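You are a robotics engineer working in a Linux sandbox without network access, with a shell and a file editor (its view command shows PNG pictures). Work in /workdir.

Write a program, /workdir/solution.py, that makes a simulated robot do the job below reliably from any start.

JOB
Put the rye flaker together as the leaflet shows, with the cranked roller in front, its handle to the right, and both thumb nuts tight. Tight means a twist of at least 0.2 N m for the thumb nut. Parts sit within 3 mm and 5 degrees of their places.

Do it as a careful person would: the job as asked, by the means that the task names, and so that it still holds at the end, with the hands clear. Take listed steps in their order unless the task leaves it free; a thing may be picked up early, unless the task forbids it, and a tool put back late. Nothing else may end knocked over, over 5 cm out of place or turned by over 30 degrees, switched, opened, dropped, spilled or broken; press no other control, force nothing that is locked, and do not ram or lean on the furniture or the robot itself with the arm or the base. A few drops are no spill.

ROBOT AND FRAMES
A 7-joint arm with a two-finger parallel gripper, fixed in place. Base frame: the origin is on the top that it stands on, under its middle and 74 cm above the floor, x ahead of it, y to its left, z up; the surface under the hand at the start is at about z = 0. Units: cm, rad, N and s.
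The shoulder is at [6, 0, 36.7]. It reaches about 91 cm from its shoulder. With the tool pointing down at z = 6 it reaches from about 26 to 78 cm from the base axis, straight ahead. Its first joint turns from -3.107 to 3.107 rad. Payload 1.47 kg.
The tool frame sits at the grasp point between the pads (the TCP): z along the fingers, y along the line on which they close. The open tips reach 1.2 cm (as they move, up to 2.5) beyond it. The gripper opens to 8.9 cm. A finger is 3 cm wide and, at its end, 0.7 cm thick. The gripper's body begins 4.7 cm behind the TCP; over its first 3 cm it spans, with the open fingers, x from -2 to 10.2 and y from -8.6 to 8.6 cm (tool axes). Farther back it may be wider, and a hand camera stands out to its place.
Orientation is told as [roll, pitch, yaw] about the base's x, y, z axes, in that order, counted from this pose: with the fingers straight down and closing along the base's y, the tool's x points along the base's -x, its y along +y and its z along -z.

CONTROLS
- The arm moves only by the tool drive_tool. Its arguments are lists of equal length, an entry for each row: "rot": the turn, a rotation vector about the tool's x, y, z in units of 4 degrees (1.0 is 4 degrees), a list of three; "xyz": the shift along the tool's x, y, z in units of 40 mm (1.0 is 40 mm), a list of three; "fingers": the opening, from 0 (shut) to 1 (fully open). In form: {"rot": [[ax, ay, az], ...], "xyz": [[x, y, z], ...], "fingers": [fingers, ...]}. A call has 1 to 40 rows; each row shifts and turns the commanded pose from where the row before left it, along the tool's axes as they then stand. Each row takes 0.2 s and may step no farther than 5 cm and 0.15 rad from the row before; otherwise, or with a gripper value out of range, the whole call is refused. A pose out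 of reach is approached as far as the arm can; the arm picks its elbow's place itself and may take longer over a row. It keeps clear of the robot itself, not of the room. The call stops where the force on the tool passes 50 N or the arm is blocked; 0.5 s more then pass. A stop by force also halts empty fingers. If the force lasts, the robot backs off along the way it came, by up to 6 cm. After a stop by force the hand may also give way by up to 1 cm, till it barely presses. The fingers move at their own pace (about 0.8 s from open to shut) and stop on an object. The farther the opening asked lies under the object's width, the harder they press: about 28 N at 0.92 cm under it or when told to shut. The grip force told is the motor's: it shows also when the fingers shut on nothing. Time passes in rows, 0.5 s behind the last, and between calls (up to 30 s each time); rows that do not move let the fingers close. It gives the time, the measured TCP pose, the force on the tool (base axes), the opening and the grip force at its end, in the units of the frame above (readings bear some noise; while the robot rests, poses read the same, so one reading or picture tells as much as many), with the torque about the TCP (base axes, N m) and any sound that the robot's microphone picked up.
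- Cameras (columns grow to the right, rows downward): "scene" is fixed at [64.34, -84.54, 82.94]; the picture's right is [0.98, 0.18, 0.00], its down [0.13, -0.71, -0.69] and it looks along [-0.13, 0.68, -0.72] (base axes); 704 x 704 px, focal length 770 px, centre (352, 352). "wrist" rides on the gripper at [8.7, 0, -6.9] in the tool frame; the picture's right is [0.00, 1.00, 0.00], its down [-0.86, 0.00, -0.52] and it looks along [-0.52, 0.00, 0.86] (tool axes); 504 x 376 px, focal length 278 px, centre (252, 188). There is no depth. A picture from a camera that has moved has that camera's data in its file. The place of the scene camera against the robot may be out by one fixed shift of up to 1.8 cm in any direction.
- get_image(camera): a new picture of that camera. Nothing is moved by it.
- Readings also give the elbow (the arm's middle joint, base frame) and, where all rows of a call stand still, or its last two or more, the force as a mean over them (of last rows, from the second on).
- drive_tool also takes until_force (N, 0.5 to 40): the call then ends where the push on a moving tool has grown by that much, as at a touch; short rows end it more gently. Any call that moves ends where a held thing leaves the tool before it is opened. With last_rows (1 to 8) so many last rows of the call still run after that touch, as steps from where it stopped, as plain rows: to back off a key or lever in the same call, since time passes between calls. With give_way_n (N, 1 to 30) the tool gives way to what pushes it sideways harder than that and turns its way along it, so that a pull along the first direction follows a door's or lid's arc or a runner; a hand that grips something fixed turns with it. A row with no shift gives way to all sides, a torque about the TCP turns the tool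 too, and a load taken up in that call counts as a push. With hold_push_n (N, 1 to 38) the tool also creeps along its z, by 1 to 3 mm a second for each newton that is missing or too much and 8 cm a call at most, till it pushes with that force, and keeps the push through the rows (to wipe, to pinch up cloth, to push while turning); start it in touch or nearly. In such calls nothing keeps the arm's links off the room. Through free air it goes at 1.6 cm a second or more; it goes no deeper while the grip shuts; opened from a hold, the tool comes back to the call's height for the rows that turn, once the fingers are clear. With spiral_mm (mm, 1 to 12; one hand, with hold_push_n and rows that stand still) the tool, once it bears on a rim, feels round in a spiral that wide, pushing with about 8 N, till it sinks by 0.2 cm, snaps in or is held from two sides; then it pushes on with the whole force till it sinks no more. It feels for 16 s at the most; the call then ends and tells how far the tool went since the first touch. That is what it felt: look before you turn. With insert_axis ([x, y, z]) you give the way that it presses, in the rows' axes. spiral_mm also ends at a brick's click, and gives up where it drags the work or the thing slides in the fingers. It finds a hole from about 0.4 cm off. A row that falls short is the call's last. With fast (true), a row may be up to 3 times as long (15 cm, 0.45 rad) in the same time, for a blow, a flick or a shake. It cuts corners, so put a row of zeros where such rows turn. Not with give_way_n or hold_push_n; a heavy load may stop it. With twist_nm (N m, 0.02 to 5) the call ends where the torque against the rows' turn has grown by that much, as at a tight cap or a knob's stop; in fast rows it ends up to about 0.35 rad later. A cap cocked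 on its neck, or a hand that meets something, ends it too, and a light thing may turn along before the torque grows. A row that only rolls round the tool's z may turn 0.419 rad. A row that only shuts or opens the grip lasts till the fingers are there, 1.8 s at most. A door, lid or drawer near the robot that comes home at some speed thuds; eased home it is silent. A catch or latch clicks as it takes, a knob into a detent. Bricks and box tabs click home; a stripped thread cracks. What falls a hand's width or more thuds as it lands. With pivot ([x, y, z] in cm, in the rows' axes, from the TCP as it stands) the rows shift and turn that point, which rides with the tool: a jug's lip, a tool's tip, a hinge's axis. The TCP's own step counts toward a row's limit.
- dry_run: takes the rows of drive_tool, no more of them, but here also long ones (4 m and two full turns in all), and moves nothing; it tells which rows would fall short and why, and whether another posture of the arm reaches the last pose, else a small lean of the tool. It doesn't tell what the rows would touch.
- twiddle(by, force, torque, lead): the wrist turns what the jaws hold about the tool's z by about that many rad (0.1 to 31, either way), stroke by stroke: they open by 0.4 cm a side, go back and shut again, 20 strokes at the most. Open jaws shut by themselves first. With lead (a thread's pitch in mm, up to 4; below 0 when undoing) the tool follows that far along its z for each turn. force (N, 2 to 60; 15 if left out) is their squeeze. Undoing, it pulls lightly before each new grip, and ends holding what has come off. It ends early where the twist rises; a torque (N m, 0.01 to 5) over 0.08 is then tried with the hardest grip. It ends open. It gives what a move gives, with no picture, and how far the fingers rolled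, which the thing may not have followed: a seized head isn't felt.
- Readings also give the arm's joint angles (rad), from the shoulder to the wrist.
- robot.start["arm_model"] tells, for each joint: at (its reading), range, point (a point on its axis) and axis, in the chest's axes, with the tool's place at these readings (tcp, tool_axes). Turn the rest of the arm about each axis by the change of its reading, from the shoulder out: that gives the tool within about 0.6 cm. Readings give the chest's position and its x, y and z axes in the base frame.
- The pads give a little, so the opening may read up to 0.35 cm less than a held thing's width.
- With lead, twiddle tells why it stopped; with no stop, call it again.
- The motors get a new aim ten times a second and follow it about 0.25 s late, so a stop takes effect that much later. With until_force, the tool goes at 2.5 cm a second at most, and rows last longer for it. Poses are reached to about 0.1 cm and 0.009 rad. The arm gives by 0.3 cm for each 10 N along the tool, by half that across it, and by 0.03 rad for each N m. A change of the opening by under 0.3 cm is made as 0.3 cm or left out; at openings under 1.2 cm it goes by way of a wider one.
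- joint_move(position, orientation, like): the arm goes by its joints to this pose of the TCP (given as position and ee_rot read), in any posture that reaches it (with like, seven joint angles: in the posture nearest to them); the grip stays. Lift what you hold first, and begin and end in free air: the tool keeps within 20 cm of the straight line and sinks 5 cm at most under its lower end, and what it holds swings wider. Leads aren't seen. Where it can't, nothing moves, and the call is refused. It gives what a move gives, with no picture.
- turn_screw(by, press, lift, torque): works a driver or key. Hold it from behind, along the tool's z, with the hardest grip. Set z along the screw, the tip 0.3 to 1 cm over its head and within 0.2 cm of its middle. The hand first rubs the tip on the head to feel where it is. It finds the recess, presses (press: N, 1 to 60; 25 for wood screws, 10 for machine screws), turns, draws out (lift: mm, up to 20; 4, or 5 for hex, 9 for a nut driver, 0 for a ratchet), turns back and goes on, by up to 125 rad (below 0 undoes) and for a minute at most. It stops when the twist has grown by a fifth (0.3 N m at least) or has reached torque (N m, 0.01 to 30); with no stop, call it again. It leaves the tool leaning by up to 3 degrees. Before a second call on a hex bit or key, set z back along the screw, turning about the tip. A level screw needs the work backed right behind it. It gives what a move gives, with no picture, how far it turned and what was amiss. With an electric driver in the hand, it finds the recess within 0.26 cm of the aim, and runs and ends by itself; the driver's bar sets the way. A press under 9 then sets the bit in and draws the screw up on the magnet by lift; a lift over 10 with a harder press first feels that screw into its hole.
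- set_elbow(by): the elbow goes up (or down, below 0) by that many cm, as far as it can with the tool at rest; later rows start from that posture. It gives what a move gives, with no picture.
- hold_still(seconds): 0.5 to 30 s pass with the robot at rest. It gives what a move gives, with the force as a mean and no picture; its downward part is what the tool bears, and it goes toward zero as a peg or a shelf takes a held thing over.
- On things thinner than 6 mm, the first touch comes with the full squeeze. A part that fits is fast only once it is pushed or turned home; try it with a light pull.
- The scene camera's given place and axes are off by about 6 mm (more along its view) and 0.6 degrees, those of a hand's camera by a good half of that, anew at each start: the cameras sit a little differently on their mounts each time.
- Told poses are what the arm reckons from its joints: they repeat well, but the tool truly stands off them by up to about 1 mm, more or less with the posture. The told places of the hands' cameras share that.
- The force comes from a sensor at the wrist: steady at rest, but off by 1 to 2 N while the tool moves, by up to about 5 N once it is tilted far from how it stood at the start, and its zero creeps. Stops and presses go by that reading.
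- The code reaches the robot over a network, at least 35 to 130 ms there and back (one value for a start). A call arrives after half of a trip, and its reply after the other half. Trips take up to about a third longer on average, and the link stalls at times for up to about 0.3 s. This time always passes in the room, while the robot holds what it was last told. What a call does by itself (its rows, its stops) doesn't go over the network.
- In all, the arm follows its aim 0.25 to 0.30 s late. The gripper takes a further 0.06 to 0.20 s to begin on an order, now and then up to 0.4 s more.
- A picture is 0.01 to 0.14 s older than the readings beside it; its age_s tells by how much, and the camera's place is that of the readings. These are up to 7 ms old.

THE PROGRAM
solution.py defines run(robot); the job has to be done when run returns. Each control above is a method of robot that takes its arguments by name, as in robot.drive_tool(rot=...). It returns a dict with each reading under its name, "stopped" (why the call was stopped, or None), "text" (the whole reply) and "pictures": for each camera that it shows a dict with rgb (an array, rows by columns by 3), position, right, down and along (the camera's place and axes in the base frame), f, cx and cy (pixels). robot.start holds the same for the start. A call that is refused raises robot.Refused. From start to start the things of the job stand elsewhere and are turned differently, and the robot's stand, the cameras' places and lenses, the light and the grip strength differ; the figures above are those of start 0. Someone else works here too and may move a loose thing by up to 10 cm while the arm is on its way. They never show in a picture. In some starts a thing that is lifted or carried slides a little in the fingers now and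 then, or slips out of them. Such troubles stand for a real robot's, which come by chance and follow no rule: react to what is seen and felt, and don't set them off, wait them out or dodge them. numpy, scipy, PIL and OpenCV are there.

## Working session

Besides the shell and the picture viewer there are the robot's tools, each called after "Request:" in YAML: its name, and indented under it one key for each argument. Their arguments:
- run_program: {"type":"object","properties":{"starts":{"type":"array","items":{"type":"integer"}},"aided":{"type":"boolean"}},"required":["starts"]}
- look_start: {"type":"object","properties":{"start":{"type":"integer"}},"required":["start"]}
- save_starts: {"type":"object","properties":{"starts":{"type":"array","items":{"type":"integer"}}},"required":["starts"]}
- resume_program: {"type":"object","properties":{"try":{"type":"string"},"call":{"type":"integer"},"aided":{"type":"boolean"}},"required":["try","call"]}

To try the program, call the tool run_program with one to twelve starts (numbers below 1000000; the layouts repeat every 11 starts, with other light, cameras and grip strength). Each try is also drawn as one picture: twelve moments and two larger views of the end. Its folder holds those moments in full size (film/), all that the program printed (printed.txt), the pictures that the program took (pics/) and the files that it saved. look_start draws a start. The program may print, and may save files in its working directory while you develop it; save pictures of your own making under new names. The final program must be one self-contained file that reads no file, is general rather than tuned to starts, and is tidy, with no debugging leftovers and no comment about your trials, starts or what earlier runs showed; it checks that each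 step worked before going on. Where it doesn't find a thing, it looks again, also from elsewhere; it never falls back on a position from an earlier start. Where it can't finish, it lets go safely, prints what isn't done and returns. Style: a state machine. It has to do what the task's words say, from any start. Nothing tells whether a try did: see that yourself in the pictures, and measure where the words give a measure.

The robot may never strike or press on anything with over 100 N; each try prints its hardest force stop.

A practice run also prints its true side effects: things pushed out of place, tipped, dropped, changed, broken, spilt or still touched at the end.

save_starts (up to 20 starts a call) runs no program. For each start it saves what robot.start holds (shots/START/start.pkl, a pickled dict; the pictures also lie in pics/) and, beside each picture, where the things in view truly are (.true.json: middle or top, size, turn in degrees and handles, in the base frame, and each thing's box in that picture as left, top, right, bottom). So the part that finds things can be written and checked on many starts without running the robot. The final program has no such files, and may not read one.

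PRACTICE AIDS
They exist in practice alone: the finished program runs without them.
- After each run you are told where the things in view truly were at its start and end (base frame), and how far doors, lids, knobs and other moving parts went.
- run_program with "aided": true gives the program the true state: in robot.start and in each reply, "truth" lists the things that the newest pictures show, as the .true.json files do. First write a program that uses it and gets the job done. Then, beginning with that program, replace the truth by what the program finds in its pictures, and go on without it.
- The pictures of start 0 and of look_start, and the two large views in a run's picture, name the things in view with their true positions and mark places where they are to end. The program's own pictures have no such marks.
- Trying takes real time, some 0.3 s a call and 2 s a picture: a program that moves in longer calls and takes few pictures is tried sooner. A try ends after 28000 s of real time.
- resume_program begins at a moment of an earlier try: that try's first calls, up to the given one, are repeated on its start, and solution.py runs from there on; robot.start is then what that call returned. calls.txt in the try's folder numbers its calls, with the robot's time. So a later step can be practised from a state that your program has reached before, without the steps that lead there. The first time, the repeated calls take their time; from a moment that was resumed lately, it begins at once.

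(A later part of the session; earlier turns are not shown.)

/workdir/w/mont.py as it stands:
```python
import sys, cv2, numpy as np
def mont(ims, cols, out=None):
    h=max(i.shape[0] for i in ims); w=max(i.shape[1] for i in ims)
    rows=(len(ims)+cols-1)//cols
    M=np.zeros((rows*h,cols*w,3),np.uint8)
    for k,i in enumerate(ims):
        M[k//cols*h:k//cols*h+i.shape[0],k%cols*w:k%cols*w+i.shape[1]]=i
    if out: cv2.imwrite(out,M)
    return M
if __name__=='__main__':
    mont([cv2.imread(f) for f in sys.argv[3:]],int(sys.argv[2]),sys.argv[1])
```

View /workdir/w/a.png

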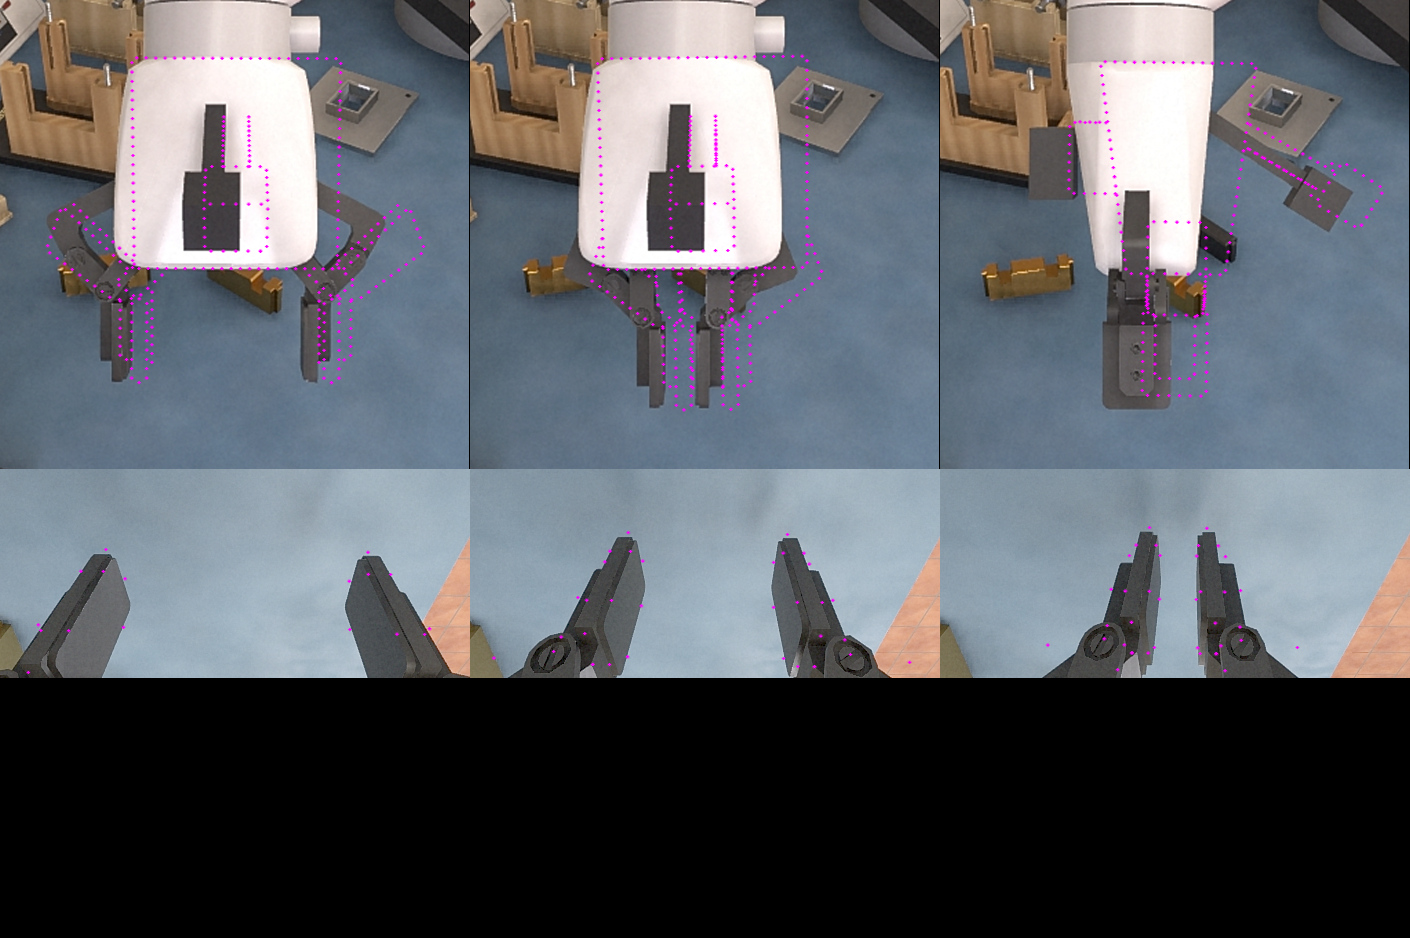

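```bash
cd /workdir && ls -la . src w runs && cat build.py && cat src/a_head.py src/b_geom.py
```

```text
.:
total 44
drwxr-xr-x  8 agent agent 4096 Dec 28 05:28 .
drwxr-xr-x 22 root  root  4096 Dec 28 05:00 ..
-rw-r--r--  1 agent agent  232 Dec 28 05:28 build.py
drwxr-xr-x  2 agent agent 4096 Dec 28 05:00 pics
drwxr-xr-x  8 agent agent 4096 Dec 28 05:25 runs
drwxr-xr-x 22 agent agent 4096 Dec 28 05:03 shots
-rw-r--r--  1 agent agent 6507 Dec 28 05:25 solution.py
drwxr-xr-x  2 agent agent 4096 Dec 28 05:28 src
drwxr-xr-x  3 agent agent 4096 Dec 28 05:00 start0
drwxr-xr-x  2 agent agent 4096 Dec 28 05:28 w

runs:
total 32
drwxr-xr-x 8 agent agent 4096 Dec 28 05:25 .
drwxr-xr-x 8 agent agent 4096 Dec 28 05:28 ..
drwxr-xr-x 3 agent agent 4096 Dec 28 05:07 002_start3
drwxr-xr-x 4 agent agent 4096 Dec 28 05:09 003_start3
drwxr-xr-x 4 agent agent 4096 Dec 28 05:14 004_start9
drwxr-xr-x 4 agent agent 4096 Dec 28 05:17 005_start4
drwxr-xr-x 4 agent agent 4096 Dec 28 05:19 005_start7
drwxr-xr-x 4 agent agent 4096 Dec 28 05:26 006_start0

src:
total 44
drwxr-xr-x 2 agent agent 4096 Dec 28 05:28 .
drwxr-xr-x 8 agent agent 4096 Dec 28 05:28 ..
-rw-r--r-- 1 agent agent  537 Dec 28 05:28 a_head.py
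-rw-r--r-- 1 agent agent 6979 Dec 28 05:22 b_geom.py
-rw-r--r-- 1 agent agent 6857 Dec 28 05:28 c_parts.py
-rw-r--r-- 1 agent agent 7376 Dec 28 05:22 d_vision.py
-rw-r--r-- 1 agent agent 6903 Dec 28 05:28 e_arm.py

w:
total 5220
drwxr-xr-x 2 agent agent    4096 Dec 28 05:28 .
drwxr-xr-x 8 agent agent    4096 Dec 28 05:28 ..
-rw-r--r-- 1 agent agent     470 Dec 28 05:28 L.py
-rw-r--r-- 1 agent agent 1279274 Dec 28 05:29 a.png
-rw-r--r-- 1 agent agent 2270801 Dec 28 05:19 b.png
-rw-r--r-- 1 agent agent    2312 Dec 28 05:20 ba0.py
-rw-r--r-- 1 agent agent 1708937 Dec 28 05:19 c.png
-rw-r--r-- 1 agent agent    1432 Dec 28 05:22 d1.py
-rw-r--r-- 1 agent agent    1724 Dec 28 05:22 d2.py
-rw-r--r-- 1 agent agent    2336 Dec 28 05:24 d3.py
-rw-r--r-- 1 agent agent    1174 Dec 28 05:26 d4.py
-rw-r--r-- 1 agent agent    2763 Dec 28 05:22 dims.py
-rw-r--r-- 1 agent agent     624 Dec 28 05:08 e1.py
-rw-r--r-- 1 agent agent    1624 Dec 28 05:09 e2.py
-rw-r--r-- 1 agent agent    2019 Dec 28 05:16 e3.py
-rw-r--r-- 1 agent agent    1501 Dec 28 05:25 e4.py
-rw-r--r-- 1 agent agent    1062 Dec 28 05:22 m004.pkl
-rw-r--r-- 1 agent agent     453 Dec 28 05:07 mont.py
-rw-r--r-- 1 agent agent     863 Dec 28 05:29 t1.py
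-rw-r--r-- 1 agent agent    1466 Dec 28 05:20 vw.py
-rw-r--r-- 1 agent agent    5006 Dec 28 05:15 xlib.py
import sys,glob
src=''.join(open(f).read() for f in sorted(glob.glob('/workdir/src/[a-z]_*.py')))
for extra in sys.argv[1:]: src+='\n'+open(extra).read()
open('/workdir/solution.py','w').write(src)
compile(src,'solution.py','exec')
"""Put the rye flaker together as its leaflet shows.

Lengths are in cm, angles in rad, forces in N. A pose is a 4 x 4 matrix in the base frame.
The parts are found by their colours and measured by fitting their edges in the hand camera's
pictures. A state machine (class Job) takes them through the leaflet's steps.
"""
import functools
import itertools

import cv2
import numpy as np
from scipy import ndimage
from scipy.spatial import ConvexHull
from scipy.spatial.transform import Rotation

PI = np.pi
UP = np.array([0.0, 0.0, 1.0])


# ---------------------------------------------------------------- poses and shapes

def pose(at=(0, 0, 0), turn=None):
    T = np.eye(4)
    T[:3, 3] = at
    if turn is not None:
        T[:3, :3] = turn
    return T


def turned(vector):
    """The rotation matrix of a rotation vector."""
    return cv2.Rodrigues(np.asarray(vector, float))[0]


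def turn_vector(R):
    return Rotation.from_matrix(R).as_rotvec()


def spin(axis, angle):
    """A pose that is only turned, about x, y or z (axis 0, 1 or 2)."""
    return pose(turn=turned(np.eye(3)[axis] * angle))


def upright(x, y, yaw, z=0.0):
    return pose((x, y, z)) @ spin(2, yaw)


def inverse(T):
    return pose(-T[:3, :3].T @ T[:3, 3], T[:3, :3].T)


def placed(T, points):
    return np.asarray(points, float) @ T[:3, :3].T + T[:3, 3]


def shifted(T, by):
    return pose(T[:3, 3] + by, T[:3, :3])


def yaw_of(T):
    return np.arctan2(T[1, 0], T[0, 0])


def wrap(angle):
    return (angle + PI) % (2 * PI) - PI


def gap(A, B):
    """Distance and angle between two poses."""
    return np.linalg.norm(A[:3, 3] - B[:3, 3]), np.linalg.norm(turn_vector(A[:3, :3].T @ B[:3, :3]))


class Solid:
    """A convex body: its corners, the planes of its faces and the lines that show in a picture."""

    def __init__(self, corners, lines=(), rings=(), tube=None):
        self.corners = np.array(corners, float)
        self.planes = np.unique(np.round(ConvexHull(self.corners).equations, 5), axis=0)
        self.lines, self.rings, self.tube = list(lines), list(rings), tube


def loft(lower, upper):
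    """The solid between two polygons."""
    lower, upper = np.array(lower, float), np.array(upper, float)
    lines = list(zip(lower, upper))
    for rim in (lower, upper):
        lines += zip(rim, np.roll(rim, 1, 0))
    return Solid(np.vstack([lower, upper]), lines)


def oblong(xs, ys, z):
    return [(xs[0], ys[0], z), (xs[1], ys[0], z), (xs[1], ys[1], z), (xs[0], ys[1], z)]


def span(size):
    return (-size, size) if np.isscalar(size) else size


def box(xs, ys, zs):
    """A box; a single number stands for that far to both sides."""
    xs, ys, zs = span(xs), span(ys), span(zs)
    return loft(oblong(xs, ys, zs[0]), oblong(xs, ys, zs[1]))


def circle(centre, axis, radius, count):
    """Points on a circle, and its tangents there."""
    u = np.cross(axis, np.eye(3)[np.argmin(np.abs(axis))])
    u /= np.linalg.norm(u)
    v = np.cross(axis, u)
    a = (np.arange(count)[:, None] + 0.5) * 2 * PI / count
    return centre + radius * (np.cos(a) * u + np.sin(a) * v), np.cos(a) * v - np.sin(a) * u


def rod(start, end, radius):
    start, end = np.array(start, float), np.array(end, float)
    axis = (end - start) / np.linalg.norm(end - start)
    corners = np.vstack([circle(c, axis, radius, 12)[0] for c in (start, end)])
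    return Solid(corners, rings=[(c, axis, radius) for c in (start, end)], tube=(start, end, radius))


def walls(outer, inner, zs):
    """Four walls round an oblong hole; outer and inner are half sizes."""
    return ([box((s * inner[0], s * outer[0]), outer[1], zs) for s in (-1, 1)]
            + [box(inner[0], (s * inner[1], s * outer[1]), zs) for s in (-1, 1)])


class Shape:
    """A union of convex solids, with points along the edges that can be seen on it."""

    def __init__(self, solids, rings=(), step=0.25):
        self.solids = solids
        self.planes = np.vstack([s.planes for s in solids])
        self.first_plane = np.cumsum([0] + [len(s.planes) for s in solids[:-1]])
        corners = np.vstack([s.corners for s in solids])
        self.low, self.high = corners.min(0), corners.max(0)
        self.middle = (self.low + self.high) / 2
        self.radius = np.linalg.norm(corners - self.middle, axis=1).max()
        self.step = step
        points, tangents = [], []
        for a, b in (line for s in solids for line in s.lines):
            length = np.linalg.norm(b - a)
            count = max(1, int(length / step))
            points.append(a + (b - a) * (np.arange(count)[:, None] + 0.5) / count)
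            tangents.append(np.tile((b - a) / length, (count, 1)))
        self.points, self.tangents = np.zeros((0, 3)), np.zeros((0, 3))
        if points:
            points, tangents = np.vstack(points), np.vstack(tangents)
            keep = self.is_edge(points, tangents)
            self.points, self.tangents = points[keep], tangents[keep]
        for centre, axis, radius in list(rings) + [r for s in solids for r in s.rings]:
            points, tangents = circle(np.array(centre), np.array(axis), radius, max(16, int(2 * PI * radius / step)))
            self.points, self.tangents = np.vstack([self.points, points]), np.vstack([self.tangents, tangents])

    def distance(self, points):
        """Roughly how far points lie outside (below 0: inside)."""
        heights = points @ self.planes[:, :3].T + self.planes[:, 3]
        return np.maximum.reduceat(heights, self.first_plane, axis=1).min(1)

    def is_edge(self, points, tangents):
        """False where solids meet flush, or inside."""
        u = np.cross(tangents, np.eye(3)[np.argmin(np.abs(tangents), axis=1)])
        u /= np.linalg.norm(u, axis=1, keepdims=True)
        v = np.cross(tangents, u)
        angles = (np.arange(16) + 0.5) * PI / 8
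        inside = sum(self.distance(points + 0.02 * (np.cos(a) * u + np.sin(a) * v)) < 1e-4 for a in angles)
        return (inside != 8) & (inside != 16)

    def edges(self, eye):
        """Edge points and tangents, with the outlines of the round solids as the eye has them."""
        points, tangents = [self.points], [self.tangents]
        for start, end, radius in (s.tube for s in self.solids if s.tube):
            length = np.linalg.norm(end - start)
            axis = (end - start) / length
            out = eye - start - axis * ((eye - start) @ axis)
            far = np.linalg.norm(out)
            if far > 1.2 * radius:
                count = max(2, int(length / self.step))
                along = start + (end - start) * (np.arange(count)[:, None] + 0.5) / count
                aside = np.cross(axis, out / far) * np.sqrt(1 - (radius / far) ** 2)
                for s in (-1, 1):
                    points.append(along + radius * (s * aside + out * radius / far ** 2))
                    tangents.append(np.tile(axis, (count, 1)))
        return np.vstack(points), np.vstack(tangents)

    def crossing(self, eye, points, grown=0.0):
        """Where the rays from the eye (0) through the points (1) first enter the shape; inf if never."""
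        rate = (points - eye) @ self.planes[:, :3].T
        height = self.planes[:, :3] @ eye + self.planes[:, 3] - grown
        t = -height / np.where(np.abs(rate) < 1e-9, 1e-9, rate)
        enter = np.maximum.reduceat(np.where(rate <= -1e-9, t, 0.0), self.first_plane, axis=1)
        leave = np.minimum.reduceat(np.where(rate <= -1e-9, np.inf, t), self.first_plane, axis=1)
        return np.where(enter < leave, enter, np.inf).min(1)
```

```bash
cd /workdir && cat src/c_parts.py src/d_vision.py
```

```text
# ---------------------------------------------------------------- the things of the job
# The frame's axes: origin on the table between its cheeks, x to its right, -y to its front.

SIDES = (-1, 1)
FLOOR, SILL, POST_TOP, PLATE_TOP, STUD_TOP = 1.3, 6.0, 11.6, 12.4, 13.8
STUD = np.array([4.5, 5.1])


def frame_shape():
    solids = [box(6.0, (-11.5, 7.0), (0, FLOOR)), box(3.6, (5.5, 6.0), (FLOOR, 3.95))]
    posts = (SILL, POST_TOP)
    for a in SIDES:
        rail = [(a * 2.87, -5.1), (a * 3.3, -6.0), (a * 3.6, -6.0), (a * 3.6, 5.5), (a * 2.87, 5.5)]
        solids += [box((a * 3.6, a * 5.2), 6.0, (FLOOR, SILL)),
                   loft([p + (FLOOR,) for p in rail], [p + (2.45,) for p in rail]),
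                   rod((*(a * STUD), POST_TOP), (*(a * STUD), STUD_TOP), 0.24)]
        for b in SIDES:
            solids += [box((a * 3.6, a * 4.05), (b * 3.6, b * 4.0), posts),
                       box((a * 4.75, a * 5.2), (b * 3.6, b * 4.0), posts),
                       box((a * 4.0, a * 5.2), (b * 4.0, b * 6.0), posts),
                       box((a * 3.6, a * 4.0), (b * 4.0, b * 4.75), posts),
                       box((a * 3.6, a * 4.0), (b * 5.25, b * 6.0), posts)]
    return Shape(solids)


def catcher_shape():
    knob = [rod((0, -5.5, 1.8), (0, -6.5, 1.8), 0.47), rod((0, -6.5, 1.8), (0, -7.5, 1.8), 0.87)]
    return Shape(walls((2.8, 5.5), (2.6, 5.3), (0, 3.4)) + [box(2.6, 5.3, (0, 0.2))] + knob)


def tongues(height):
    return [box(0.3, (s * 3.55, s * 3.95), (0, height)) for s in SIDES]


def bearing_shape():
    horns = [box(0.8, (s * 2.6, s * 3.55), (2.0, 3.0)) for s in SIDES]
    return Shape([box(0.8, 3.55, (0, 2.0)), box(0.8, 1.5, (2.0, 3.0))] + horns + tongues(3.0), step=0.15)


def roller_shape(cranked):
    solids = [rod((-r, 0, 0), (r, 0, 0), radius) for r, radius in ((1.5, 2.0), (3.5, 0.8))]
    solids.append(rod((-5.6, 0, 0), (6.8 if cranked else 5.6, 0, 0), 0.5))
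    if cranked:
        solids += [box((6.8, 7.2), 0.72, (-6.55, 0.7)), rod((7.2, 0, -5.85), (11.5, 0, -5.85), 0.85)]
    return Shape(solids, step=0.2)


def plate_shape():
    holes = [((*(s * STUD), 0.8), UP, 0.33) for s in SIDES]
    return Shape(walls((5.4, 6.2), (1.2, 1.9), (0, 0.8)) + walls((1.95, 2.65), (1.6, 2.3), (0.8, 2.2)), holes)


def hopper_shape():
    flare = loft(oblong(span(1.5), span(2.2), 1.7), oblong(span(2.77), span(4.57), 4.95))
    return Shape([box(1.5, 2.2, (0, 1.7)), flare] + walls((2.77, 4.57), (2.67, 4.47), (4.95, 7.2)))


def rest_shape():
    solids = [box(5.6, 6.2, (0, 0.7))] + [box((s * 3.8, s * 5.0), 5.5, (0.7, 7.25)) for s in SIDES]
    for s, k, j in itertools.product(SIDES, repeat=3):
        solids.append(box((s * 3.8, s * 5.0), (k * 3.85 + j * 0.58, k * 3.85 + j * 1.2), (7.25, 7.95)))
    return Shape(solids)


def holder_shape():
    rails = [box(5.0, (k * 2.75 + j * 0.27, k * 2.75 + j * 1.07), (0.5, 2.1)) for k in SIDES for j in SIDES]
    return Shape([box(5.0, 4.5, (0, 0.5))] + rails)


def leaflet_shape():
    """A leaning sheet on a foot; the origin is the middle of its lower edge and it faces -y."""
    side = [(0, 0), (19.3, 0), (13.4, 26.5)]
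    corners = [(s * 21.0, y, z) for s in SIDES for y, z in side]
    rim = np.array([(-21.0, 0, 0), (21.0, 0, 0), (21.0, 13.4, 26.5), (-21.0, 13.4, 26.5)])
    return Shape([Solid(corners, zip(rim, np.roll(rim, 1, 0)))], step=0.6)


SHAPES = {
    "frame": frame_shape(),
    "catcher": catcher_shape(),
    "bearing": bearing_shape(),
    "cranked roller": roller_shape(True),
    "plain roller": roller_shape(False),
    "keeper": Shape([box(0.8, 3.55, (0, 2.5))] + tongues(2.5), step=0.15),
    "panel": Shape([box(3.95, 0.2, (0, 5.6))], step=0.15),
    "plate": plate_shape(),
    "nut": Shape([rod((0, 0, 0.4), (0, 0, 1.6), 1.3), rod((0, 0, 0), (0, 0, 0.4), 0.6)],
                 [((0, 0, 1.6), UP, 0.36)], step=0.1),
    "hopper": hopper_shape(),
    "rest": rest_shape(),
    "holder": holder_shape(),
    "leaflet": leaflet_shape(),
}

# The leaflet's steps in their order: a part and its seat in the frame's axes.
STEPS = ([("catcher", (0, 0, FLOOR))]
         + [("bearing", (s * 4.4, 0, SILL)) for s in SIDES]
         + [("cranked roller", (0, -2.05, 8.5)), ("plain roller", (0, 2.05, 8.5))]
         + [("keeper", (s * 4.4, 0, 9.0)) for s in SIDES]
         + [("panel", (0, s * 5.0, SILL)) for s in SIDES]
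         + [("plate", (0, 0, POST_TOP))]
         + [("nut", (*(s * STUD), PLATE_TOP)) for s in SIDES]
         + [("hopper", (0, 0, PLATE_TOP))])

# ---------------------------------------------------------------- the robot's own shapes

FULL_OPEN = 8.88
FINGERS_DOWN = pose(turn=np.diag([-1.0, 1.0, -1.0]))
HAND_CAMERA = pose((8.66, 0, -6.91), np.array([[0, -0.856, -0.517], [1, 0, 0], [0, -0.517, 0.856]]))
STAND = Shape([box((-12.5, 15.0), (-12.0, 24.0), (6.5, 10.0)), rod((4, 0, 0), (4, 0, 6.5), 11.0),
               rod((6, 0, 10), (6, 0, 42), 6.5)], step=0.8)


def tip_reach(width):
    """How far the finger tips stand beyond the TCP at this opening."""
    return np.sqrt(5.5 ** 2 - (width / 2 - 0.85) ** 2) - 3.0


def slab(half_x, outline):
    return loft([(-half_x, y, z) for y, z in outline], [(half_x, y, z) for y, z in outline])


@functools.lru_cache(maxsize=None)
def hand_at(width):
    """The hand's body and camera (the first four solids) and its fingers."""
    h, e = width / 2, tip_reach(width)
    camera = [(7.3, -7.9), (9.6, -6.6), (10.9, -8.7), (8.7, -10.1)]
    bracket = [(3.3, -12.3), (3.3, -11.0), (8.0, -8.3), (8.5, -9.5)]
    solids = [loft(oblong(span(2.4), span(5.0), -4.7), oblong(span(3.8), span(5.0), -15.0)),
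              box((-5.6, -2.9), 1.5, (-12.0, -8.3))]
    for half_y, outline in ((1.3, camera), (0.6, bracket)):
        solids.append(loft([(x, -half_y, z) for x, z in outline], [(x, half_y, z) for x, z in outline]))
    for s in SIDES:
        knuckle = [(h + 0.5, e - 4.2), (h + 1.7, e - 4.1), (h + 5.1, e - 6.6), (h + 4.3, e - 8.8), (h + 0.5, e - 5.2)]
        link = [(h + 0.5, e - 4.2), (h + 1.6, e - 5.0), (2.6, -6.8), (1.4, -6.4)]
        solids += [box(1.55, (s * h, s * (h + 0.75)), (e - 4.2, e)),
                   box(0.95, (s * (h + 0.75), s * (h + 1.4)), (e - 4.2, e - 1.0)),
                   slab(1.3, [(s * y, z) for y, z in knuckle]),
                   slab(1.4, [(s * y, z) for y, z in link])]
    return Shape(solids, step=0.45)


def hand_shape(width):
    return hand_at(round(float(np.clip(width, 0, FULL_OPEN)), 1))


@functools.lru_cache(maxsize=None)
def fingers_at(width):
    return Shape(hand_at(width).solids[4:], step=2.0)


def finger_shape(width):
    return fingers_at(round(float(np.clip(width, 0, FULL_OPEN)), 1))


def tool_pose(at, yaw, pitch=0.0):
    """Fingers down, turned by yaw; a pitch above 0 swings them toward the side of the camera."""
    return pose(at) @ spin(2, yaw) @ spin(1, pitch) @ FINGERS_DOWN


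# ---------------------------------------------------------------- pictures and edge fitting

class View:
    """A picture and its camera. mount (a pose) corrects the told place of a hand camera."""

    def __init__(self, picture, mount=None, blockers=()):
        self.rgb = np.asarray(picture["rgb"], np.uint8)
        axes = np.array([picture["right"], picture["down"], picture["along"]], float).T
        self.told = pose(picture["position"], Rotation.from_matrix(axes).as_matrix())
        self.mount = np.eye(4) if mount is None else mount
        self.f = float(picture["f"])
        self.centre = np.array([picture["cx"], picture["cy"]], float) - 0.5
        self.size = np.array(self.rgb.shape[1::-1])
        self.blockers = list(blockers)
        root = np.sqrt(self.rgb.astype(np.float32) / 255)
        grey = root.mean(2, keepdims=True)
        colour = cv2.GaussianBlur(root - grey, (0, 0), 0.8)
        self.tones = cv2.GaussianBlur(grey, (0, 0), 0.5)[..., None] + 2.0 * colour

    @property
    def camera(self):
        return self.told @ self.mount

    @property
    def eye(self):
        return self.camera[:3, 3]

    def project(self, points):
        q = placed(inverse(self.camera), points)
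        return self.centre + self.f * q[..., :2] / np.maximum(q[..., 2:], 1e-3)

    def within(self, pixels, margin=0):
        return np.all((pixels >= margin) & (pixels <= self.size - 1 - margin), axis=-1)

    def rays(self, pixels):
        q = np.concatenate([(pixels - self.centre) / self.f, np.ones_like(pixels[..., :1])], -1)
        return q @ self.camera[:3, :3].T

    def on_level(self, pixels, z):
        rays = self.rays(np.asarray(pixels, float))
        return self.eye + rays * (z - self.eye[2]) / np.minimum(rays[..., 2:], -1e-3)

    def sees(self, points, others=(), grown=0.15):
        """Which points are in the picture and hidden neither by the hand nor by the others."""
        seen = self.within(self.project(points), 4)
        for shape, T in self.blockers + list(others):
            back = inverse(T)
            eye, local = placed(back, self.eye), placed(back, points)
            way = local - eye
            t = np.clip(way @ (shape.middle - eye) / np.sum(way * way, 1), 0, 1)
            near = seen & (np.linalg.norm(eye + t[:, None] * way - shape.middle, axis=1) < shape.radius + 0.5)
            if near.any():
                seen[near] = shape.crossing(eye, local[near], grown) >= 1
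        return seen


def pick(image, pixels):
    """The image's values at places between its pixels."""
    flat = pixels.reshape(-1, 2).astype(np.float32)
    count = len(flat)
    flat = np.vstack([flat, np.zeros((1024 - count % 1024, 2), np.float32)]).reshape(-1, 1024, 2)
    values = cv2.remap(image, flat, None, cv2.INTER_LINEAR, borderMode=cv2.BORDER_REPLICATE)
    return values.reshape((-1,) + image.shape[2:])[:count].reshape(pixels.shape[:-1] + image.shape[2:])


def visible_edges(shape, T, view, others=()):
    """The edge points (in the shape's own axes) that the view shows, with their tangents."""
    eye = placed(inverse(T), view.eye)
    points, tangents = shape.edges(eye)
    way = points - eye
    far = np.linalg.norm(way, axis=1)
    keep = np.abs(np.sum(way * tangents, 1)) < 0.94 * far
    keep &= view.within(view.project(placed(T, points)), 4)
    keep[keep] = shape.crossing(eye, points[keep], -0.004) >= 1 - 0.01 / far[keep]
    keep[keep] = view.sees(placed(T, points[keep]), others)
    return points[keep], tangents[keep]


def find_edges(view, points, tangents, reach):
    """Look across the expected edges. Gives their normals, where they are found, and how clearly."""
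    pixels = view.project(points)
    along = view.project(points + 0.01 * tangents) - pixels
    along /= np.linalg.norm(along, axis=1, keepdims=True) + 1e-9
    normals = along[:, ::-1] * (1, -1)
    steps = np.arange(-np.ceil(reach) - 1.5, np.ceil(reach) + 1.51, 0.5)
    grid = pixels[:, None] + steps[:, None] * normals[:, None]
    profile = sum(pick(view.tones, grid + k * along[:, None]) for k in (-1.2, 0, 1.2)) / 3
    slope = np.linalg.norm(profile[:, 2:] - profile[:, :-2], axis=2)
    before, here, after, steps = slope[:, :-2], slope[:, 1:-1], slope[:, 2:], steps[2:-2]
    merit = np.sqrt(here) * ((here >= before) & (here > after)) * np.exp(-(steps / reach) ** 2)
    rows, best = np.arange(len(points)), merit.argmax(1)
    b, h, a = before[rows, best], here[rows, best], after[rows, best]
    offset = steps[best] + np.clip(0.25 * (b - a) / (b - 2 * h + a - 1e-9), -0.25, 0.25)
    clear = np.clip((h - 0.015) / 0.05, 0, 1) * (merit[rows, best] > 0)
    return normals, pixels + offset[:, None] * normals, clear


ON_TABLE = (3.0, 3.0, 0.02, 0.001, 0.001, 0.5)
MOUNT_PLAY = (0.3, 0.3, 0.3, 0.005, 0.005, 0.005)


def nudged(T, twist):
    return T @ pose(twist[:3], turned(twist[3:]))


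def fit(shape, T, views, others=(), reaches=(8, 6, 4, 3, 2, 2), play=ON_TABLE, about=None, calibrate=False):
    """Move a shape till its edges lie on those in the pictures.

    play: how far it may be off along and about the axes of the pose `about` (its own if left out).
    With calibrate the camera's mount is fitted too. Gives the pose and the share of edges found.
    """
    about = T if about is None else about
    rest = inverse(about) @ T
    stiff = 1 / np.r_[play, MOUNT_PLAY if calibrate else np.full(6, 1e-6)] ** 2
    total, mount = np.zeros(12), views[0].mount
    start = mount.copy()
    for reach in reaches:
        found = []
        for view in views:
            points, tangents = visible_edges(shape, T, view, others)
            if len(points):
                found.append((view, points) + find_edges(view, placed(T, points), tangents @ T[:3, :3].T, reach))
        if not found:
            return T, 0.0
        for _ in range(3):
            H, g = np.diag(stiff), -stiff * total
            for view, points, normals, targets, clear in found:
                world = placed(T, points)
                q = placed(inverse(view.camera), world)
                miss = np.sum(normals * (targets - view.project(world)), 1)
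                pull = np.c_[normals, -np.sum(normals * q[:, :2], 1) / q[:, 2]] * view.f / q[:, 2:]
                own = pull @ view.camera[:3, :3].T @ about[:3, :3]
                J = np.hstack([own, np.cross(placed(inverse(about), world), own), -pull, np.cross(pull, q)])
                weight = 0.25 * clear / (1 + (miss / max(0.6, 0.3 * reach)) ** 2)
                H += J.T @ (J * weight[:, None])
                g += J.T @ (weight * miss)
            total += np.linalg.solve(H, g)
            T = nudged(about, total[:6]) @ rest
            if calibrate:
                mount[:] = nudged(start, total[6:])
    return T, agreement(shape, T, views, others)


def agreement(shape, T, views, others=()):
    """The share of a shape's visible edges that the pictures show in their place."""
    hits = count = 0
    for view in views:
        points, tangents = visible_edges(shape, T, view, others)
        if len(points):
            world = placed(T, points)
            normals, targets, clear = find_edges(view, world, tangents @ T[:3, :3].T, 2.5)
            miss = np.sum(normals * (targets - view.project(world)), 1)
            hits += np.sum(clear * np.exp(-(miss / 1.3) ** 4))
            count += len(points)
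    return hits / max(count, 30)
```

```bash
cd /workdir && cat src/e_arm.py w/L.py w/vw.py
```

```text
# ---------------------------------------------------------------- the arm

class Joints:
    """Forward and inverse kinematics from the arm's model."""

    def __init__(self, start):
        model, chest = start["arm_model"], np.array(start["chest position"])
        self.zero = np.array(model["at"])
        self.points = np.array(model["point"]) + chest
        self.axes = np.array(model["axis"]) / np.linalg.norm(model["axis"], axis=1, keepdims=True)
        self.tool = pose(model["tcp"] + chest, Rotation.from_matrix(np.array(model["tool_axes"]).T).as_matrix())
        self.shoulder = self.points[0]
        self.low, self.high = np.array(model["range"]).T + [[0.08], [-0.08]]
        self.low[3] = 0.75  # short of the stretched elbow

    def forward(self, q):
        """The tool's pose, and a point and the direction of each joint's axis."""
        R, t, points, axes = np.eye(3), np.zeros(3), np.empty((7, 3)), np.empty((7, 3))
        for i in range(7):
            points[i], axes[i] = R @ self.points[i] + t, R @ self.axes[i]
            R = R @ turned(self.axes[i] * (q[i] - self.zero[i]))
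            t = points[i] - R @ self.points[i]
        return pose(t, R) @ self.tool, points, axes

    def bearing(self, at):
        return np.arctan2(at[1] - self.shoulder[1], at[0] - self.shoulder[0])

    def radius(self, at):
        return np.hypot(at[0] - self.shoulder[0], at[1] - self.shoulder[1])

    def solve(self, T, near=None):
        """Joint angles for a pose, with the elbow up and the wrist unwound; None if out of reach."""
        if np.linalg.norm(T[:3, 3] - 24.7 * T[:3, 2] - self.shoulder) > 72.0:
            return None
        if near is None:
            bearing = self.bearing(T[:3, 3])
            q = np.array([bearing, 0.4, 0, 2.0, 0, 0.7, wrap(bearing - yaw_of(T))])
        else:
            q = np.array(near, float)
        for step in range(60):
            now, points, axes = self.forward(q)
            miss = np.r_[T[:3, 3] - now[:3, 3], 25 * cv2.Rodrigues(T[:3, :3] @ now[:3, :3].T)[0].ravel()]
            if step >= 8 and np.linalg.norm(miss) < 0.01:
                break
            J = np.hstack([np.cross(axes, now[:3, 3] - points), 25 * axes]).T
            if near is None:
                q[6] = wrap(q[6])
            beyond = q - np.clip(q, self.low + 0.08, self.high - 0.08)
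            weight = (np.array([0, 0, 1, 0, 0.6, 0, 0]) + 60 * (beyond != 0)) * (step < 12)
            wish = np.where(beyond != 0, -beyond, -q)
            move = np.linalg.solve(J.T @ J + np.diag(weight + 0.3), J.T @ miss + weight * wish)
            q += move * min(1, 0.4 / (np.abs(move).max() + 1e-9))
        else:
            return None
        return q if np.all((q > self.low) & (q < self.high)) and abs(q[4]) < 2.0 else None

    def balls(self, q):
        """Centres of balls of 5.5 cm radius that cover the wrist and the forearm."""
        T, points, _ = self.forward(q)
        flange = placed(T, [(0, 0, -18.0), (0, 0, -22.0), (0, 0, -26.0)])
        return np.vstack([flange, np.linspace(points[5], points[3], 8)])


def between(A, B, share):
    turn = turn_vector(A[:3, :3].T @ B[:3, :3])
    return pose(A[:3, 3] + share * (B[:3, 3] - A[:3, 3]), A[:3, :3] @ turned(share * turn))


class Arm:
    """Drives the robot and keeps track of the pose that it was last told."""

    def __init__(self, robot):
        self.robot = robot
        self.joints = Joints(robot.start)
        self.reading = robot.start
        self.aim = self.tool
        self.opening = FULL_OPEN

    @property
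    def tool(self):
        turn = Rotation.from_euler("xyz", self.reading["ee_rot"]).as_matrix()
        return pose(self.reading["position"], turn) @ FINGERS_DOWN

    @property
    def q(self):
        return np.array(self.reading["joint angles"])

    @property
    def width(self):
        return self.reading["width"]

    @property
    def force(self):
        return np.array(self.reading["ft_force"])

    def rows(self, poses):
        rot, xyz, last = [], [], self.aim
        for T in poses:
            step = inverse(last) @ T
            rot.append((np.degrees(turn_vector(step[:3, :3])) / 4).tolist())
            xyz.append((step[:3, 3] / 4).tolist())
            last = T
        return {"rot": rot, "xyz": xyz, "fingers": [self.opening / FULL_OPEN] * len(rot)}

    def drive(self, poses, **options):
        """Run through these poses, a row each. False if the call was stopped."""
        for first in range(0, len(poses), 40):
            part, start = poses[first:first + 40], self.aim
            self.reading = self.robot.drive_tool(**self.rows(part), **options)
            self.aim = part[-1]
            if self.reading["stopped"]:
                self.aim = self.stopped_at(start, part[-1]) if "row's line" in self.reading["stopped"] else self.tool
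                return False
        return True

    def stopped_at(self, start, end):
        way = end[:3, 3] - start[:3, 3]
        return between(start, end, way @ (self.tool[:3, 3] - start[:3, 3]) / max(way @ way, 1e-9))

    def line(self, T, speed=16.0, settle=0):
        """Go straight to a pose, starting and ending softly. False if it was not reached."""
        far, angle = gap(self.aim, T)
        count = int(np.ceil(PI / 2 * max(far / (0.2 * speed), angle / min(0.14, 0.01 * speed), 0.1)))
        shares = (1 - np.cos(np.arange(1, count + 1) * PI / count)) / 2
        if not self.drive([between(self.aim, T, s) for s in shares] + [T] * settle):
            return False
        if gap(self.tool, T)[0] > 0.7:
            self.aim = self.tool
            return False
        return True

    def feel(self, T, force, speed=2.5):
        """Go straight toward a pose till the push has grown by this force. True on a touch."""
        count = int(np.ceil(max(gap(self.aim, T)[0] / (0.2 * speed), 1)))
        return not self.drive([between(self.aim, T, (k + 1) / count) for k in range(count)], until_force=force)

    def swing(self, T, q):
        """Go by the joints. False if the robot refuses or is stopped."""
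        angles = Rotation.from_matrix((T @ FINGERS_DOWN)[:3, :3]).as_euler("xyz")
        try:
            self.reading = self.robot.joint_move(position=T[:3, 3].tolist(), orientation=angles.tolist(),
                                                 like=q.tolist())
        except self.robot.Refused:
            return False
        there = not self.reading["stopped"] and gap(self.tool, T)[0] < 0.7
        self.aim = T if there else self.tool
        return there

    def grip(self, opening):
        self.opening = float(np.clip(opening, 0, FULL_OPEN))
        self.drive([self.aim])

    def rest(self, rows=3):
        """Stand still; gives the mean force."""
        self.drive([self.aim] * rows)
        return self.force

    def in_reach(self, poses):
        return "would fall short" not in self.robot.dry_run(**self.rows(poses))
import os; os.environ['OPENBLAS_NUM_THREADS']='1'
import sys,glob,pickle,json,time; sys.path.insert(0,'/workdir/w')
from vw import load, mont
for f in sorted(glob.glob('/workdir/src/[a-z]_*.py')): exec(compile(open(f).read(),f,'exec'))
np.set_printoptions(precision=2,suppress=True,linewidth=170)
exec('def draw'+open('/workdir/w/dims.py').read().split('def draw')[1].split('def fitdims')[0])
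def start(s): return pickle.load(open(f'/workdir/shots/{s}/start.pkl','rb'))
import pickle,cv2,sys,numpy as np
sys.path.insert(0,'/workdir/w')
from mont import mont
def load(run): 
    import glob
    return pickle.load(open(glob.glob('/workdir/runs/%s*/shots.pkl'%run)[0],'rb'))
def bgr(s): return np.ascontiguousarray(s['rgb'][:,:,::-1])
def proj(s,P):
    d=np.asarray(P,float)-s['position']; z=d@s['along']
    return np.stack([s['cx']+s['f']*(d@s['right'])/z,s['cy']+s['f']*(d@s['down'])/z],-1)
def crop(s,c,half,k,gain=1.0):
    u,v=proj(s,c); u=int(u-half); v=int(v-half)
    M=np.array([[k,0,-k*u+(k-1)/2],[0,k,-k*v+(k-1)/2]],float)
    im=cv2.warpAffine(bgr(s),M,(int(2*half*k),int(2*half*k)),flags=cv2.INTER_CUBIC)
    if gain!=1: im=(255*(im/255.)**(1/gain)).astype(np.uint8)
    cv2.putText(im,s['tag'],(3,14),0,0.5,(0,255,255))
    return im
def rect(s,c,yaw,z,ext,k=40,gain=1.2,grid=True):
    xs=np.arange(ext[0],ext[1],1/k); ys=np.arange(ext[3],ext[2],-1/k)
    X,Y=np.meshgrid(xs,ys); cs,sn=np.cos(yaw),np.sin(yaw)
    P=np.stack([c[0]+cs*X-sn*Y,c[1]+sn*X+cs*Y,np.full_like(X,z)],-1)
    uv=proj(s,P).astype(np.float32)-0.5
    im=cv2.remap(bgr(s),uv[...,0],uv[...,1],cv2.INTER_CUBIC)
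    im=(255*(im/255.)**(1/gain)).astype(np.uint8)
    if grid:
        for x in range(int(np.ceil(ext[0])),int(ext[1])+1):
            for y in range(int(np.ceil(ext[2])),int(ext[3])+1):
                cv2.drawMarker(im,(int((x-ext[0])*k),int((ext[3]-y)*k)),(0,0,255) if x%5==0 and y%5==0 else (255,255,0),cv2.MARKER_CROSS,5)
    return im
```

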